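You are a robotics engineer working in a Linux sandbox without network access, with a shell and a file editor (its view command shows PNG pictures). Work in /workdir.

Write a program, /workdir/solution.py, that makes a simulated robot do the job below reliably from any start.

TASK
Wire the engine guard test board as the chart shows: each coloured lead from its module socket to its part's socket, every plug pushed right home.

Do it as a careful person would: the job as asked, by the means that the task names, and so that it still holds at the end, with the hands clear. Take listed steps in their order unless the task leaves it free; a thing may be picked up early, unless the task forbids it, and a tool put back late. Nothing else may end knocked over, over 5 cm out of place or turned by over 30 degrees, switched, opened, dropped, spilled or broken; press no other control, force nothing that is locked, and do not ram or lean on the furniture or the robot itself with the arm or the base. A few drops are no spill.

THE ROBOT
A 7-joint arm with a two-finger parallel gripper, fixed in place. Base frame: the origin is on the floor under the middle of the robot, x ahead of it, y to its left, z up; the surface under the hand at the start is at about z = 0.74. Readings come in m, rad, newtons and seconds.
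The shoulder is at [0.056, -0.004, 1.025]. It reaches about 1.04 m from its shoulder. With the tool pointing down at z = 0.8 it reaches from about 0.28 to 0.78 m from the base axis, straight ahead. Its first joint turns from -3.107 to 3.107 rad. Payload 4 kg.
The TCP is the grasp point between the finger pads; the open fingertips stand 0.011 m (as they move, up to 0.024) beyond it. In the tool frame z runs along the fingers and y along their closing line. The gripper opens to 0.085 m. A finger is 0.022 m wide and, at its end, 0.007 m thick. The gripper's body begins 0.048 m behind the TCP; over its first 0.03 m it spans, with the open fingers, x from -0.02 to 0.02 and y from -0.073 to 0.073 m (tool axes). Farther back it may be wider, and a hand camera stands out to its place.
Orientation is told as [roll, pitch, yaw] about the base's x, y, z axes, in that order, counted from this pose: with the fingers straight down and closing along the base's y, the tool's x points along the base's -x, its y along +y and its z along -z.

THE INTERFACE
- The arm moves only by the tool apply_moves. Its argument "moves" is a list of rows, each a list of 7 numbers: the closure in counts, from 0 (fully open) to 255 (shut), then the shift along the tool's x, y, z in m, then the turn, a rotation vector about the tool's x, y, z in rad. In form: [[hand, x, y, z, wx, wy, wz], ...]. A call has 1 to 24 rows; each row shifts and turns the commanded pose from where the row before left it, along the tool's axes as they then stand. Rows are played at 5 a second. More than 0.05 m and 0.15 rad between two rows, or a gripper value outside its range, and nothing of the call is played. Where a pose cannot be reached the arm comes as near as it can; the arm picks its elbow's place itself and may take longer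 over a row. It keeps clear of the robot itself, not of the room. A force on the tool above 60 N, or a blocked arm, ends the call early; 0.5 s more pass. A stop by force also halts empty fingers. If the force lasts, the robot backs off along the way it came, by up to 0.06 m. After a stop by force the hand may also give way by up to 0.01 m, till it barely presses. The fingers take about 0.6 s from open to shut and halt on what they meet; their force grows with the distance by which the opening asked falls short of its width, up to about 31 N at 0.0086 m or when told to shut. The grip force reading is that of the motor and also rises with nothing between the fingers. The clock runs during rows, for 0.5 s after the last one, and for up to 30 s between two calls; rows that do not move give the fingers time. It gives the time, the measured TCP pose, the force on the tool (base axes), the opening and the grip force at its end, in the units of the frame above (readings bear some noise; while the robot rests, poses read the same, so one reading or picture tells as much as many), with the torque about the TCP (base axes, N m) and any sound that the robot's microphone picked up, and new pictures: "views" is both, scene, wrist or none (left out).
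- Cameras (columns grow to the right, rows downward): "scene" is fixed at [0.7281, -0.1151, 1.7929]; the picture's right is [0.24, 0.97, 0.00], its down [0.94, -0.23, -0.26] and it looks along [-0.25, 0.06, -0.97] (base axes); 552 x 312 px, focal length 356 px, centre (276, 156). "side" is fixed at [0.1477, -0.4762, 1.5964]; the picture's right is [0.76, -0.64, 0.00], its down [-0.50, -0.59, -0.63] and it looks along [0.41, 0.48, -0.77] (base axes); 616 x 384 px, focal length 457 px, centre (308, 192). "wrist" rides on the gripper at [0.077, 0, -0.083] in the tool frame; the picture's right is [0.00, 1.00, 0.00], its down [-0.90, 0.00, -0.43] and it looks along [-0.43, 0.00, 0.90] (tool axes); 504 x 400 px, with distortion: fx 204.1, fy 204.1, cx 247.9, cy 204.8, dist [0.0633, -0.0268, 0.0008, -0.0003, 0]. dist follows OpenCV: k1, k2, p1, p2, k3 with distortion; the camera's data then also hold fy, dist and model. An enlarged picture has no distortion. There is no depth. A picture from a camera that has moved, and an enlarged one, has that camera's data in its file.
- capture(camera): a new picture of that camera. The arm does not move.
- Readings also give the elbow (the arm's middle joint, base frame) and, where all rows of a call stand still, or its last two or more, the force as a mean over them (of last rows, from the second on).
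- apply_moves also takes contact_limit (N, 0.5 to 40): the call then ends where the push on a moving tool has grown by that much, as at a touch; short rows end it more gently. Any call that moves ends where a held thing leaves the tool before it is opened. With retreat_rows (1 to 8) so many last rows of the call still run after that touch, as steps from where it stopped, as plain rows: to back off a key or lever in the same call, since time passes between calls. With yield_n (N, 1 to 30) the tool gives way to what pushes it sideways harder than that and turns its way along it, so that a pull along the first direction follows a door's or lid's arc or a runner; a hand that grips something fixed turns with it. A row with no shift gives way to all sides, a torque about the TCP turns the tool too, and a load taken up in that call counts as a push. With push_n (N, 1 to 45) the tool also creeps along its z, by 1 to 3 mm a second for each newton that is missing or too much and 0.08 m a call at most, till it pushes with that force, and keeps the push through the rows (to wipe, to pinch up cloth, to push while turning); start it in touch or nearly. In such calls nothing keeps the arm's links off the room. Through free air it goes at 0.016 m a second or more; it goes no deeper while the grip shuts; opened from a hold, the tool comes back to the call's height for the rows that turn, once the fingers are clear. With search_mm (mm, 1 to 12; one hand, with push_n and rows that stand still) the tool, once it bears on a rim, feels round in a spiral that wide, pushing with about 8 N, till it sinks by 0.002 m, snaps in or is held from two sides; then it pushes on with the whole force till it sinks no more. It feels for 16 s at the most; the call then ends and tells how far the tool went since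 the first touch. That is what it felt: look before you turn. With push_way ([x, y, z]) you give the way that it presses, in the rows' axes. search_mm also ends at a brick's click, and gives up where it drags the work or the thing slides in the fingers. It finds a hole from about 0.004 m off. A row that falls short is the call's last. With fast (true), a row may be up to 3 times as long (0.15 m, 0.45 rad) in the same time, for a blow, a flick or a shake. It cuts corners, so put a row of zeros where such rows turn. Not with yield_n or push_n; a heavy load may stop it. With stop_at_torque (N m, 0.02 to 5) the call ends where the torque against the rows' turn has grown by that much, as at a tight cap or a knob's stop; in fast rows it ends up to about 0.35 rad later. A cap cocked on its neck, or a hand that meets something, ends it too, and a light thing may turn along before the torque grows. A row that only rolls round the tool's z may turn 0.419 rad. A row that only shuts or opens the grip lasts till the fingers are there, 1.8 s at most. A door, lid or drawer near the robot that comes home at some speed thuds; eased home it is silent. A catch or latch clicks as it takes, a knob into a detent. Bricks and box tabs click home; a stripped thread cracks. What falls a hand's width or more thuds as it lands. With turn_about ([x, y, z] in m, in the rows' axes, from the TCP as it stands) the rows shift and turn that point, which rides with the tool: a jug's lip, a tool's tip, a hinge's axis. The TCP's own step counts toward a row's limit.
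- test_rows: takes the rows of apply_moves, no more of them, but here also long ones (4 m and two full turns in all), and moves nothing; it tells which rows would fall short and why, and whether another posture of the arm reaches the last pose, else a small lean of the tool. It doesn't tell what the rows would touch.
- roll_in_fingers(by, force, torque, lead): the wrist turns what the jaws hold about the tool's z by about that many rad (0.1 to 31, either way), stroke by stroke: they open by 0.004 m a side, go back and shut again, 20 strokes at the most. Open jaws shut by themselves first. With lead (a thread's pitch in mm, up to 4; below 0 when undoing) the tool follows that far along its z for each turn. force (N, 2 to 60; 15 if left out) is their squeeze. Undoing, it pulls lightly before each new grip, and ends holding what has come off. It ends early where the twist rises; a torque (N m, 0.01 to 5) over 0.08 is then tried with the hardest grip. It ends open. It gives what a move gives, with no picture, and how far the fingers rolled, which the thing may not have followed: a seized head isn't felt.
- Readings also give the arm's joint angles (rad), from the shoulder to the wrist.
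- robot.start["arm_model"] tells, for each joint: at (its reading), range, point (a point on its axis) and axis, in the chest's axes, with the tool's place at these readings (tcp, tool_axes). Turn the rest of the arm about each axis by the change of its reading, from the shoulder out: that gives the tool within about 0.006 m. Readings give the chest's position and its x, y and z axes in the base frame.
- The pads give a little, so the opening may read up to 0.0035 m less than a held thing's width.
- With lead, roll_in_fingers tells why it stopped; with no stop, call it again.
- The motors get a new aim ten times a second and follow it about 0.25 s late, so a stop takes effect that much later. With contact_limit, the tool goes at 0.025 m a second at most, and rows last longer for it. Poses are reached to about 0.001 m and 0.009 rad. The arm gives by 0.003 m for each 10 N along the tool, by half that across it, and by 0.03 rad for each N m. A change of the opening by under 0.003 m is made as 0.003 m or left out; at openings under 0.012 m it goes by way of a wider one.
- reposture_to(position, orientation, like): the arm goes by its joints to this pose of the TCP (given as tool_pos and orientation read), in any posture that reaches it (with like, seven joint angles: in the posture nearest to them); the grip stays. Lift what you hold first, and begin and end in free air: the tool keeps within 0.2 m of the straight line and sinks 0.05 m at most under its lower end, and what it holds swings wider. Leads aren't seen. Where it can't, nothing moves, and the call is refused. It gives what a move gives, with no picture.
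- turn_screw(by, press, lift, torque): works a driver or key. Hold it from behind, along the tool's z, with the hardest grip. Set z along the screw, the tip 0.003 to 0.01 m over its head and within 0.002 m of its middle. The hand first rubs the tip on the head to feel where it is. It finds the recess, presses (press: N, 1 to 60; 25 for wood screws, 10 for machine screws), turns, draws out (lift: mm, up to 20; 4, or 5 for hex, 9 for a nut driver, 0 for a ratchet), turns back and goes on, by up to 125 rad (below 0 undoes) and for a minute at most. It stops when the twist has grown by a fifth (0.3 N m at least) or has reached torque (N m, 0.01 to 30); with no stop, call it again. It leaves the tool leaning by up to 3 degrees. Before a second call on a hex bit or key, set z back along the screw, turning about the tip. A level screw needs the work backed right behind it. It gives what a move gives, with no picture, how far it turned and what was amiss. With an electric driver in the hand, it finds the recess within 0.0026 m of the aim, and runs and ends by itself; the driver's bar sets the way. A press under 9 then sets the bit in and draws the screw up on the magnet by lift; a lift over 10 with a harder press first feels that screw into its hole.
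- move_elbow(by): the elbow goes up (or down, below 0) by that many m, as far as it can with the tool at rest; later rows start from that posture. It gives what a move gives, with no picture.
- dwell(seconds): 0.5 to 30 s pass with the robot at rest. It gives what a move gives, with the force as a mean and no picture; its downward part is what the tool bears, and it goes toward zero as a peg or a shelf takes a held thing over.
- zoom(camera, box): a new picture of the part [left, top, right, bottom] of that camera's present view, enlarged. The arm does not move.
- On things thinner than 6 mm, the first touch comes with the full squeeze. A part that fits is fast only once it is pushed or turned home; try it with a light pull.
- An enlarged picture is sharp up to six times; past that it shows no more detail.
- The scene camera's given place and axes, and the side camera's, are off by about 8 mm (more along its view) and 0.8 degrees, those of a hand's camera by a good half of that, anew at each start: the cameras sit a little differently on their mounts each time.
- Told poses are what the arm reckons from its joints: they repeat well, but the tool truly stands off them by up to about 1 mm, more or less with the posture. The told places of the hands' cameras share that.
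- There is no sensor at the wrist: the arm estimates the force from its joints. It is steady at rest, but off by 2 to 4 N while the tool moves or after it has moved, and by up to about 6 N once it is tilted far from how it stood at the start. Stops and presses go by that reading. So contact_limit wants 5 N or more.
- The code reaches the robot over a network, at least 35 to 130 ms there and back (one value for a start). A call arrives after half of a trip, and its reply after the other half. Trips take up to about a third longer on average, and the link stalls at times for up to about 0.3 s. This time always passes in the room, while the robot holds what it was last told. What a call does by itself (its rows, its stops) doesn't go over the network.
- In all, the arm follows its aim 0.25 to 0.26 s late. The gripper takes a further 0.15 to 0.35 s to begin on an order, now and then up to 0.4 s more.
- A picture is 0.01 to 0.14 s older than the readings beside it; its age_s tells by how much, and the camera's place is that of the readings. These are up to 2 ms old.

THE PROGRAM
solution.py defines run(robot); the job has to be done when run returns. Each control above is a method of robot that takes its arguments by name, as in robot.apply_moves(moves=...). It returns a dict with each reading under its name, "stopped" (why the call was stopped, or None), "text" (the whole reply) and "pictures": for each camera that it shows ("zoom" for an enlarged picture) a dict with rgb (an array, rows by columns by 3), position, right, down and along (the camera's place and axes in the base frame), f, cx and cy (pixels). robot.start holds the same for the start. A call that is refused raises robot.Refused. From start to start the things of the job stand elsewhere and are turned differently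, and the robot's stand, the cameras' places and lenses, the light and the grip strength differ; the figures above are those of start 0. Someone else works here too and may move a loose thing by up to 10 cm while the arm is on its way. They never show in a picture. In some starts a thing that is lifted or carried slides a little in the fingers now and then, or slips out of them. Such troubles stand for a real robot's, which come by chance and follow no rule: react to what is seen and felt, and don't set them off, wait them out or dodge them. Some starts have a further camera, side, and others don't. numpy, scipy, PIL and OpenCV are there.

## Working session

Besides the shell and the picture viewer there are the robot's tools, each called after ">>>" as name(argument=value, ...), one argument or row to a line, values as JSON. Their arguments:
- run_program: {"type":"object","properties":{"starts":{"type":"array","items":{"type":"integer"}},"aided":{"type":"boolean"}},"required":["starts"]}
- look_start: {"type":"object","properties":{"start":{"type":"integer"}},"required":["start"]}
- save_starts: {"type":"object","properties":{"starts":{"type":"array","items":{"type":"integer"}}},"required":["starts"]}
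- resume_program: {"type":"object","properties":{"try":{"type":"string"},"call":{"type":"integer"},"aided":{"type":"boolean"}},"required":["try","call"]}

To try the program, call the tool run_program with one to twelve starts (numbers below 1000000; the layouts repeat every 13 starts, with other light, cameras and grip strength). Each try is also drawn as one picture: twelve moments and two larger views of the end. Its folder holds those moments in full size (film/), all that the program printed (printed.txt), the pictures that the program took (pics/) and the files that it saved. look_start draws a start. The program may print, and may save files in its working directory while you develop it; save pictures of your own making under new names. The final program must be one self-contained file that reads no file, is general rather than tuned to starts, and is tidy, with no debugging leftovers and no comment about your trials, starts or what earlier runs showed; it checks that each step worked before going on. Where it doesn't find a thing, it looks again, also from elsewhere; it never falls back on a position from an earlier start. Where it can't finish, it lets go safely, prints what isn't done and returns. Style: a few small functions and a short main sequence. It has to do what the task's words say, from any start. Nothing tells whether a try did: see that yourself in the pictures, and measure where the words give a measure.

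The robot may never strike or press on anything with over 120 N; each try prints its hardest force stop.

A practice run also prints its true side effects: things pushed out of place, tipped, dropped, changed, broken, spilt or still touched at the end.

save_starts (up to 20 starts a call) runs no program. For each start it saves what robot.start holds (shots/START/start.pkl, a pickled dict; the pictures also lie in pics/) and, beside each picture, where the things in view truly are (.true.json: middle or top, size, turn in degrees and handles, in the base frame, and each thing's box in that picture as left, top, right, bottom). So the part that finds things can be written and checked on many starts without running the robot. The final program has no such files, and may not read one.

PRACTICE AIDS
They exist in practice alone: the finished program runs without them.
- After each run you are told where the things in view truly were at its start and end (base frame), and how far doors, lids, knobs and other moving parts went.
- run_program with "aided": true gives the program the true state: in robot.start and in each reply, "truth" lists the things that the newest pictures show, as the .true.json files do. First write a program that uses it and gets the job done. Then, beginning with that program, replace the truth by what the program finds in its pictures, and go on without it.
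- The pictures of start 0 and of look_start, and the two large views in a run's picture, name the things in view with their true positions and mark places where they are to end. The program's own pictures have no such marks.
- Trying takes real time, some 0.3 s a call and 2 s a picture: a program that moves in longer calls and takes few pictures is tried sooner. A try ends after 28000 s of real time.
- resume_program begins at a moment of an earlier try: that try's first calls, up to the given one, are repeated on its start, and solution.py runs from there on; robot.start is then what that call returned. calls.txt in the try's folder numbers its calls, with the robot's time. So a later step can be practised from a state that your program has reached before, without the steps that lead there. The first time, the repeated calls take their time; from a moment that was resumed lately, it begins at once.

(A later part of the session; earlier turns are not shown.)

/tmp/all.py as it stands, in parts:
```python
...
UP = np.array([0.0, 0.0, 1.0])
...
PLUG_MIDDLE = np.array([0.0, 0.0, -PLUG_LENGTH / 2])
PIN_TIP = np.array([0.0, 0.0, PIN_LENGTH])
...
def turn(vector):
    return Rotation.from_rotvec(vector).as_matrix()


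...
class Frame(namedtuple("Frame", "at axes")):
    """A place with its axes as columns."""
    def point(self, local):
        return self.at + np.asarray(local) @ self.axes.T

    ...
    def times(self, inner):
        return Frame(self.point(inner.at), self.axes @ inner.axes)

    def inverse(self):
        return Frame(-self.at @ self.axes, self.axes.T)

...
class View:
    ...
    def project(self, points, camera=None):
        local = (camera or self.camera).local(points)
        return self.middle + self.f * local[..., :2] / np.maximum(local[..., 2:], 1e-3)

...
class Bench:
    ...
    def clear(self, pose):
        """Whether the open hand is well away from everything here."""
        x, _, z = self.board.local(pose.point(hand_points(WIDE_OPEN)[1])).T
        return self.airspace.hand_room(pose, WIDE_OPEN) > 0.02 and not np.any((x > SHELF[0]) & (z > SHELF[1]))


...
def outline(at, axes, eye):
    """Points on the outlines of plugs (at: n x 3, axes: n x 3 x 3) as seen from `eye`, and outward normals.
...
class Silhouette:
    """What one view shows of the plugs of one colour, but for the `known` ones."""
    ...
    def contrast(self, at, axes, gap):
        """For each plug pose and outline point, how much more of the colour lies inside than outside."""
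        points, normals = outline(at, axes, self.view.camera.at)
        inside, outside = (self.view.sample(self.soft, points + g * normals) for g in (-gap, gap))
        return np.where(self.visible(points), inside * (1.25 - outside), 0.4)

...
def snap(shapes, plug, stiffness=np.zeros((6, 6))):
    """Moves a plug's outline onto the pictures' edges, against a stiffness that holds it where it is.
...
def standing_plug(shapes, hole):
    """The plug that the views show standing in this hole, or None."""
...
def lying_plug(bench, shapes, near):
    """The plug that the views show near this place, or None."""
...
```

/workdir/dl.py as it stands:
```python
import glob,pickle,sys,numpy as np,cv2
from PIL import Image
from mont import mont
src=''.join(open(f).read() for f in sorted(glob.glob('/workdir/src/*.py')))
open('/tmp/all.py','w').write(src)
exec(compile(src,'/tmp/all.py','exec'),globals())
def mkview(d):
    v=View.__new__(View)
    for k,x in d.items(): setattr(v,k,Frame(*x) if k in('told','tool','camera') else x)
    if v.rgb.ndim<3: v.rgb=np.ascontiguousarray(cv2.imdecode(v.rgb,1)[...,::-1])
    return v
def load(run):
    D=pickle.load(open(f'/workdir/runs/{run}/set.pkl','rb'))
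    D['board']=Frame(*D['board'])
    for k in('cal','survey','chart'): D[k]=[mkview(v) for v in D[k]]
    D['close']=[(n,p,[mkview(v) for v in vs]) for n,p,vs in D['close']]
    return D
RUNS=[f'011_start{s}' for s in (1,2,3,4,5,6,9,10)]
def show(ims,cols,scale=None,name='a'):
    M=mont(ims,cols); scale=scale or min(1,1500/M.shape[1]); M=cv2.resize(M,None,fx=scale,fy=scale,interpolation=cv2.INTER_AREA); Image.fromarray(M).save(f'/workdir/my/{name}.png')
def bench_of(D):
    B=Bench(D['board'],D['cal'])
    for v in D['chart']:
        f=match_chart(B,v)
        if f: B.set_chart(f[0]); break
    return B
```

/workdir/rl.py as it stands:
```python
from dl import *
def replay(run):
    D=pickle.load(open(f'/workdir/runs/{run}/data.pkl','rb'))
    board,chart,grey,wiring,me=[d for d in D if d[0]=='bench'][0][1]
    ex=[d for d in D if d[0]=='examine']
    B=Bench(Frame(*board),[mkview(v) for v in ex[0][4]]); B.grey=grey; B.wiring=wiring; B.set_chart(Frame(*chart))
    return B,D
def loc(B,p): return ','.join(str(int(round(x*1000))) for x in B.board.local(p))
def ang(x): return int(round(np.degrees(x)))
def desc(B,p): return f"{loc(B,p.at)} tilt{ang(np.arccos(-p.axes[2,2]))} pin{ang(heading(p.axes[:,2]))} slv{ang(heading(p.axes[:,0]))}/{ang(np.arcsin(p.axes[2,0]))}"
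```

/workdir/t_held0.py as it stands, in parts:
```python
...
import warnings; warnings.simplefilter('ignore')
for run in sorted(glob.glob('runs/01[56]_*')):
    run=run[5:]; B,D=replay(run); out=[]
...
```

```bash
cd /workdir && cat > t_held.py <<'EOF'
from rl import *
import warnings; warnings.simplefilter('ignore')
def held_plug(bench, view, colour, held, W=(.5,.5,2e-4)):
    shapes, rng = [Silhouette(bench, view, colour)], np.random.default_rng(0)
    plug = view.tool.times(held)
    noise = rng.normal(size=(2000, 3)) * rng.uniform(0, 1, (2000, 1))
    axes = view.tool.axes @ turn(0.2 * noise[:, 1:2] * [0, 1, 0]) @ held.axes
    at = view.tool.point(held.point(PLUG_MIDDLE) + noise * [0.005, 0, 0.005]) - axes @ PLUG_MIDDLE
    score = shapes[0].contrast(at, axes, 0.001)[:, :-8].mean(1) - 0.02 * np.linalg.norm(noise, axis=1)
    guess = Frame(at[score.argmax()], axes[score.argmax()])
    across = np.cross(guess.axes.T @ view.tool.axes[:, 1], UP)
    stiff = np.diag([W[0]] * 3 + [W[2]] * 3); stiff[3:, 3:] += 0.05 * np.outer(across, across)
    fits = [snap(shapes, g, stiff) for g in (plug, guess)]
    fit, agreeing = max(fits, key=lambda f: f[1] + 0.05 * (f is fits[0]))
    return view.tool.inverse().times(fit), agreeing, [f[1] for f in fits]
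ims=[]; E=[]
for run in sorted(glob.glob('runs/01[56]_*')):
    run=run[5:]; B,D=replay(run); out=[]
    for d in D:
        if d[0]!='held': continue
        _,clock,c,held,v,T=d; held=Frame(*held); v=mkview(v); tool=v.tool
        sl=ang(np.arctan2(held.axes[0,2],held.axes[2,2]))
        new,ag,ags=held_plug(B,v,c,held)
        tipd=(new.point(PIN_TIP)-held.point(PIN_TIP))@held.axes*1000
        P=tool.times(new); tilt=np.degrees(np.arccos(-P.axes[2,2]))
        s=f"{clock:.0f}{c[:3]}{sl}:a{ag:.2f} tip{np.hypot(*tipd[:2]):.1f},{tipd[2]:.1f} t{tilt:.0f}"
        if T:
            t=min(T,key=lambda t:np.linalg.norm(t['centre']-tool.at))
            r0,r1=[np.linalg.norm(t['centre']-tool.times(h).point([.005,0,-.005]))*1000 for h in (held,new)]
            s+=f"/{t['tilt']} e{r0:.1f}>{r1:.1f}"; E.append((r0,r1,t['tilt'],abs(tilt-t['tilt'])))
        if np.linalg.norm(tipd)>1.5 or ag<.45 or (T and t['tilt']>3):
            out.append(s); im=v.rgb.copy()
            for h,col in ((held,(255,0,255)),(new,(0,255,0))):
                P=tool.times(h)
                for q in v.project(np.r_[outline(P.at[None],P.axes[None],v.camera.at)[0][0],P.point([PIN_TIP])]): cv2.circle(im,(int(q[0]),int(q[1])),2,col,-1)
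            im=im[:,130:370].copy(); cv2.putText(im,f'{run[9:]} {clock:.0f} {ag:.2f}',(3,16),0,.6,(255,255,0),2); ims.append(im)
    print(run,' | '.join(out))
E=np.array(E); print(len(E),np.sqrt((E**2).mean(0)).round(2),len(ims)); show(ims[:32],8)
EOF
export OMP_NUM_THREADS=1; python t_held.py
```

```text
015_start1 495yel0:a0.65 tip16.4,1.2 t18/0 e1.6>8.8 | 607whi0:a0.28 tip20.6,2.8 t11 | 723red0:a0.67 tip16.2,1.3 t19/0 e0.7>8.1
015_start3 274whi0:a0.18 tip0.5,-0.1 t0 | 403yel0:a0.44 tip0.2,0.2 t1/3 e1.8>1.9 | 516red0:a0.66 tip11.4,-5.1 t20/4 e1.6>6.9
015_start6 804yel-55:a0.63 tip8.0,-5.8 t12/1 e0.5>5.9 | 918red0:a0.67 tip11.0,-2.2 t17/1 e1.2>5.7
015_start9 
016_start13 278whi0:a0.32 tip10.1,-2.9 t3 | 768yel0:a0.58 tip10.0,2.4 t15/5 e1.1>6.5 | 876red0:a0.57 tip10.5,2.1 t12/0 e0.8>6.6 | 1186blu0:a0.74 tip10.1,2.3 t14/1 e2.0>6.8 | 1947bla-55:a0.55 tip8.7,-1.9 t11/7 e2.8>1.6 | 2212yel0:a0.60 tip16.4,1.2 t18/0 e0.6>8.5 | 2415yel0:a0.41 tip16.3,1.3 t19/0 e1.2>9.0
016_start15 379yel-55:a0.64 tip12.5,-5.4 t18/0 e0.9>6.0 | 2140bla-55:a0.54 tip1.9,-2.4 t8/12 e6.1>3.7
016_start17 360whi37:a0.43 tip10.0,-4.2 t11 | 762gre0:a0.55 tip0.2,-0.8 t3/7 e1.9>1.9 | 1005yel0:a0.42 tip16.3,1.1 t17/4 e1.5>8.1 | 1957red-45:a0.64 tip12.7,-2.5 t15/1 e2.0>5.3
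016_start18 155gre0:a0.66 tip0.4,0.4 t1/4 e0.5>1.4 | 255whi-18:a0.33 tip0.5,-0.0 t0 | 756bla0:a0.68 tip3.1,0.7 t3/1 e0.2>2.0 | 938red-18:a0.63 tip13.1,-5.0 t20/2 e1.0>7.9 | 1159blu37:a0.63 tip3.1,4.7 t4/1 e4.8>1.2 | 1254yel-55:a0.63 tip12.1,-5.3 t17/1 e0.7>6.8 | 1699red-45:a0.64 tip7.3,-5.2 t10/1 e1.2>5.0 | 2114bla-55:a0.45 tip0.7,0.0 t0/2 e0.9>0.2
016_start20 309whi0:a0.34 tip20.5,2.9 t11 | 441yel0:a0.61 tip16.3,1.3 t19/0 e1.8>8.3 | 674bla0:a0.83 tip0.3,0.8 t3/4 e3.0>2.3 | 1127blu-37:a0.60 tip0.5,-0.0 t3/7 e2.0>2.1 | 1341gre-55:a0.75 tip9.7,-1.1 t14/1 e0.9>5.1 | 1617blu-55:a0.58 tip6.8,-13.0 t14/1 e1.8>13.2 | 1720bla-55:a0.55 tip0.2,-0.1 t0/6 e1.0>1.2
016_start21 497yel0:a0.42 tip0.3,0.3 t1/0 e0.6>1.1 | 699bla0:a0.60 tip7.3,2.3 t7/3 e0.9>4.4 | 918red0:a0.85 tip11.1,-2.2 t18/0 e1.3>5.4 | 1547yel-55:a0.62 tip11.4,-5.1 t16/2 e0.7>6.7 | 2226whi0:a0.28 tip14.2,-7.2 t8 | 2400gre0:a0.62 tip10.3,2.3 t15/5 e3.5>8.3
78 [1.81 4.22 2.61 8.23] 42
```

View /workdir/my/a.png

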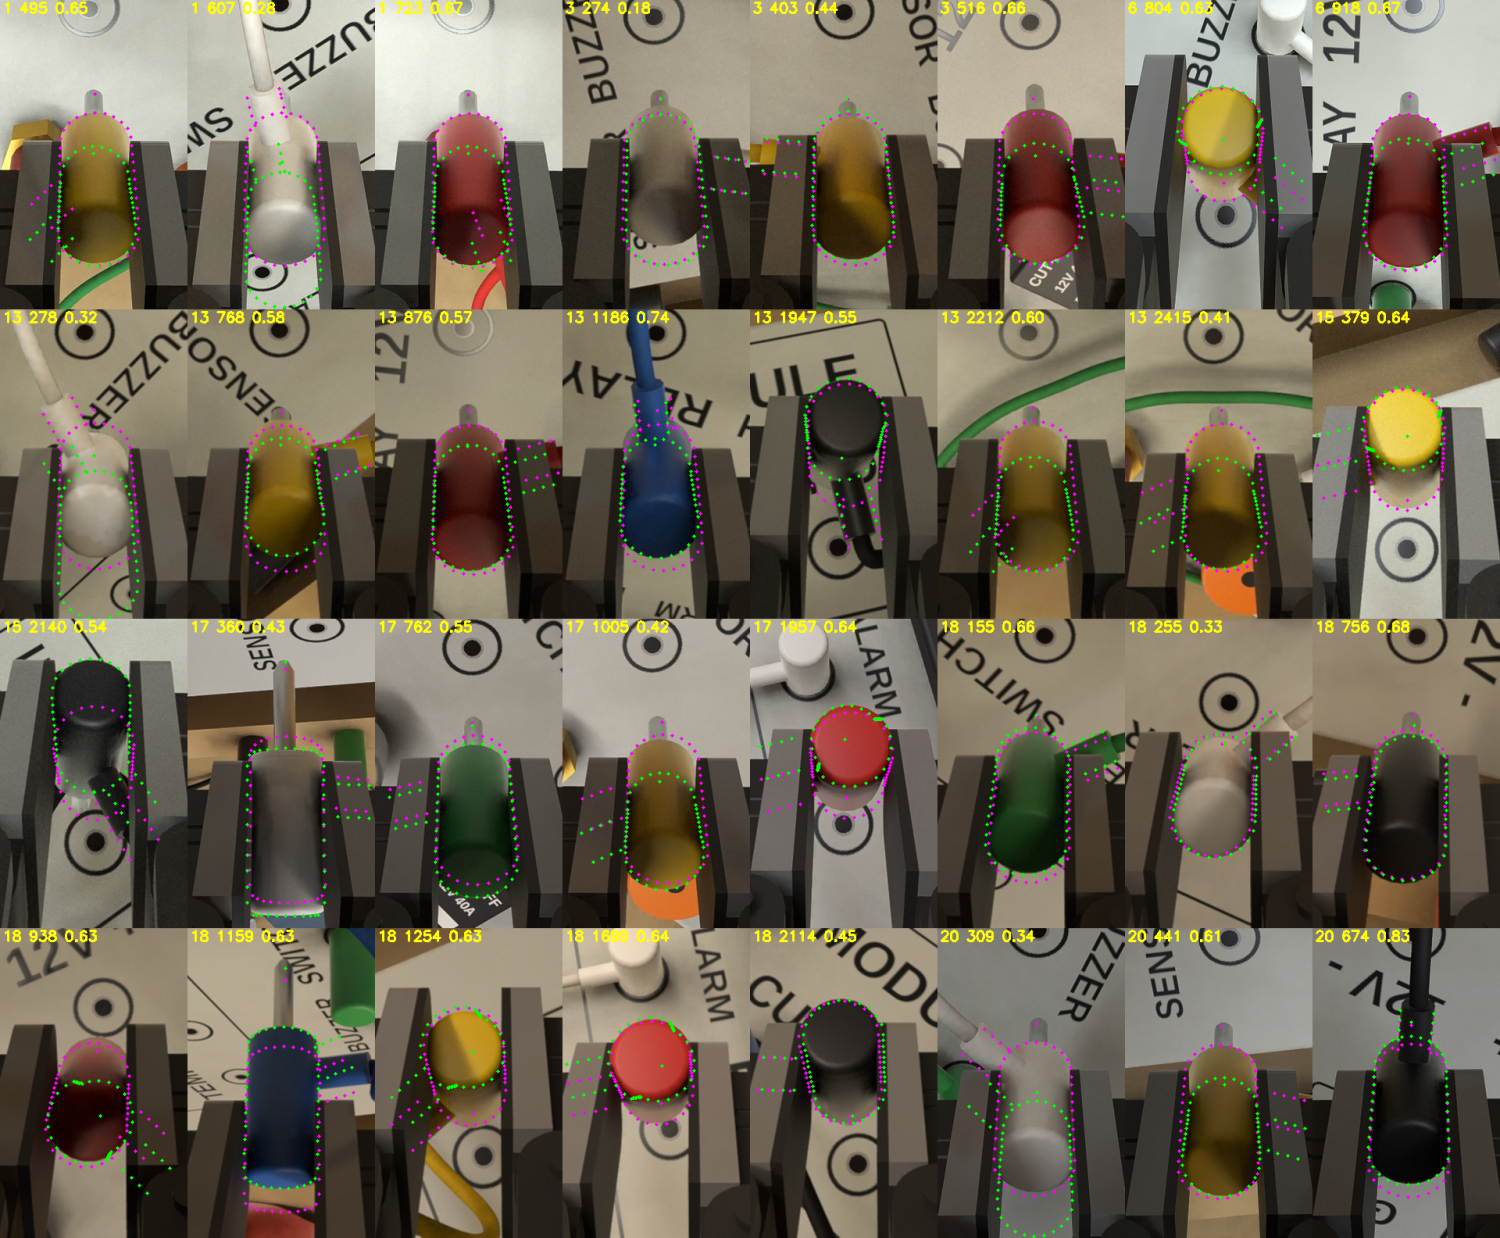

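```bash
cd /workdir && cat > t_stand.py <<'EOF'
from rl import *
import warnings,time; warnings.simplefilter('ignore')
_snap=snap; LAST=[]
def snap(*a):
    r=_snap(*a); LAST.append(r); return r
for run in sys.argv[1:]:
    B,D=replay(run); out=[]
    for d in D:
        if d[0]!='examine': continue
        _,clock,c,place,views,known,plug=d
        hole=min(B.holes,key=lambda h:np.linalg.norm(h-place))
        if np.linalg.norm((hole-place)[:2])>=.025 or len(views)<2: continue
        shapes=[Silhouette(B,mkview(v),c,[Frame(*k) for k in known]) for v in views]
        LAST.clear(); p=standing_plug(shapes,hole); a=LAST[-1][1] if p else 0
        LAST.clear(); t=time.time(); q=lying_plug(B,shapes,place); q,b=max(LAST,key=lambda f:f[1])
        same=p and np.linalg.norm(p.point(PIN_TIP)-q.point(PIN_TIP))<.006
        out.append(f"{clock:.0f}{c[:3]} s{a:.2f} l{b:.2f}{'=' if same else ' '+desc(B,q).split(' pin')[0]}")
    print(run[9:],' | '.join(out),flush=True)
print(time.time()-t)
EOF
export OMP_NUM_THREADS=1; (python t_stand.py 016_start13 016_start15 016_start17 015_start1 015_start3 > /tmp/o1 &  python t_stand.py 016_start18 016_start20 016_start21 015_start6 015_start9 > /tmp/o2; wait; cat /tmp/o1 /tmp/o2)
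```

```text
Traceback (most recent call last):
  File "/workdir/t_stand.py", line 14, in <module>
    LAST.clear(); p=standing_plug(shapes,hole); a=LAST[-1][1] if p else 0
                                                  ~~~~^^^^
IndexError: list index out of range
Traceback (most recent call last):
  File "/workdir/t_stand.py", line 14, in <module>
    LAST.clear(); p=standing_plug(shapes,hole); a=LAST[-1][1] if p else 0
                                                  ~~~~^^^^
IndexError: list index out of range
```

```bash
cd /workdir && sed -i 's/^for run in sys.argv/import dl; dl.snap=snap\nfor run in sys.argv/' t_stand.py; export OMP_NUM_THREADS=1; (python t_stand.py 016_start13 016_start15 016_start17 015_start1 015_start3 > /tmp/o1 &  python t_stand.py 016_start18 016_start20 016_start21 015_start6 015_start9 > /tmp/o2; wait; cat /tmp/o1 /tmp/o2)
```

```text
13 214whi s0.44 l0.53= | 600yel s0.70 l0.71= | 612yel s0.00 l0.28 -72,-230,1 tilt30 | 718yel s0.24 l0.66= | 820red s0.65 l0.81= | 831red s0.00 l0.81 -22,-214,-5 tilt5 | 923bla s0.36 l0.35 -21,248,2 tilt42 | 934bla s0.00 l0.49 26,211,-24 tilt89 | 1026blu s0.55 l0.61= | 1039blu s0.47 l0.52= | 1115blu s0.21 l0.61= | 2151yel s0.62 l0.68= | 2352yel s0.66 l0.67=
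15 110gre s0.73 l0.73= | 431whi s0.58 l0.59= | 546bla s0.46 l0.32 -21,248,2 tilt41 | 675red s0.85 l0.86= | 688red s0.86 l0.87= | 775red s0.83 l0.90= | 868blu s0.65 l0.64= | 2197bla s0.00 l0.31 30,-136,6 tilt97 | 2266bla s0.00 l0.50 6,-100,7 tilt91 | 2313bla s0.00 l0.61 10,-109,7 tilt91
17 599gre s0.74 l0.74= | 612gre s0.00 l0.49 -63,232,-6 tilt2 | 629gre s0.68 l0.68= | 700gre s0.21 l0.69= | 811yel s0.77 l0.76= | 826yel s0.00 l0.28 -73,-230,1 tilt32 | 844yel s0.68 l0.68= | 951yel s0.26 l0.73= | 1055red s0.90 l0.90= | 1068red s0.87 l0.88= | 1143red s0.86 l0.87= | 1268bla s0.41 l0.34 -21,248,2 tilt41 | 1382blu s0.63 l0.64=
1 329whi s0.36 l0.42= | 342whi s0.33 l0.45= | 442yel s0.58 l0.60= | 541whi s0.36 l0.39= | 658red s0.68 l0.73= | 770blu s0.45 l0.56=
3 111gre s0.00 l0.74 -77,215,-5 tilt1 | 213whi s0.56 l0.57= | 346yel s0.42 l0.71= | 458red s0.82 l0.82=
0.2955784797668457
18 103gre s0.66 l0.67= | 200whi s0.58 l0.62= | 609bla s0.42 l0.32 -20,247,1 tilt40 | 623bla s0.40 l0.35 22,247,2 tilt41 | 711bla s0.16 l0.40 -35,232,-1 tilt26 | 803red s0.83 l0.85= | 813red s0.81 l0.84= | 877red s0.59 l0.85= | 1758blu s0.00 l0.65 -68,4,6 tilt88 | 1783blu s0.74 l0.76= | 1802blu s0.00 l0.65 -68,4,6 tilt88
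20 121gre s0.47 l0.66= | 214whi s0.42 l0.44 53,-231,0 tilt24 | 359yel s0.40 l0.56= | 374yel s0.00 l0.14 -103,-258,2 tilt136 | 515bla s0.29 l0.36 -24,236,-5 tilt11 | 529bla s0.29 l0.32 20,249,3 tilt42 | 622bla s0.16 l0.28 -13,233,8 tilt39 | 729red s0.60 l0.60= | 744red s0.82 l0.83= | 837red s0.56 l0.87=
21 106gre s0.66 l0.66= | 442yel s0.72 l0.68= | 543bla s0.37 l0.35 -25,245,0 tilt33 | 557bla s0.33 l0.39 21,248,2 tilt42 | 652bla s0.45 l0.32 22,247,1 tilt40 | 759red s0.88 l0.91= | 772red s0.77 l0.91= | 862red s0.34 l0.89= | 2191whi s0.08 l0.75 -72,236,17 tilt128 | 2271whi s0.09 l0.27 40,17,22 tilt73 | 2317whi s0.09 l0.25 41,17,20 tilt70 | 2369gre s0.00 l0.63 15,74,13 tilt16 | 2454whi s0.08 l0.24 8,21,40 tilt172 | 2500whi s0.08 l0.19 16,24,33 tilt151 | 2546whi s0.10 l0.23 6,35,16 tilt34 | 2593whi s0.09 l0.19 14,24,35 tilt167
6 860red s0.84 l0.89=
9 582whi s0.00 l0.66 41,-198,-18 tilt101 | 694red s0.89 l0.90= | 706red s0.89 l0.90= | 793red s0.53 l0.91= | 895bla s0.40 l0.27 22,232,18 tilt25
0.31359052658081055
```

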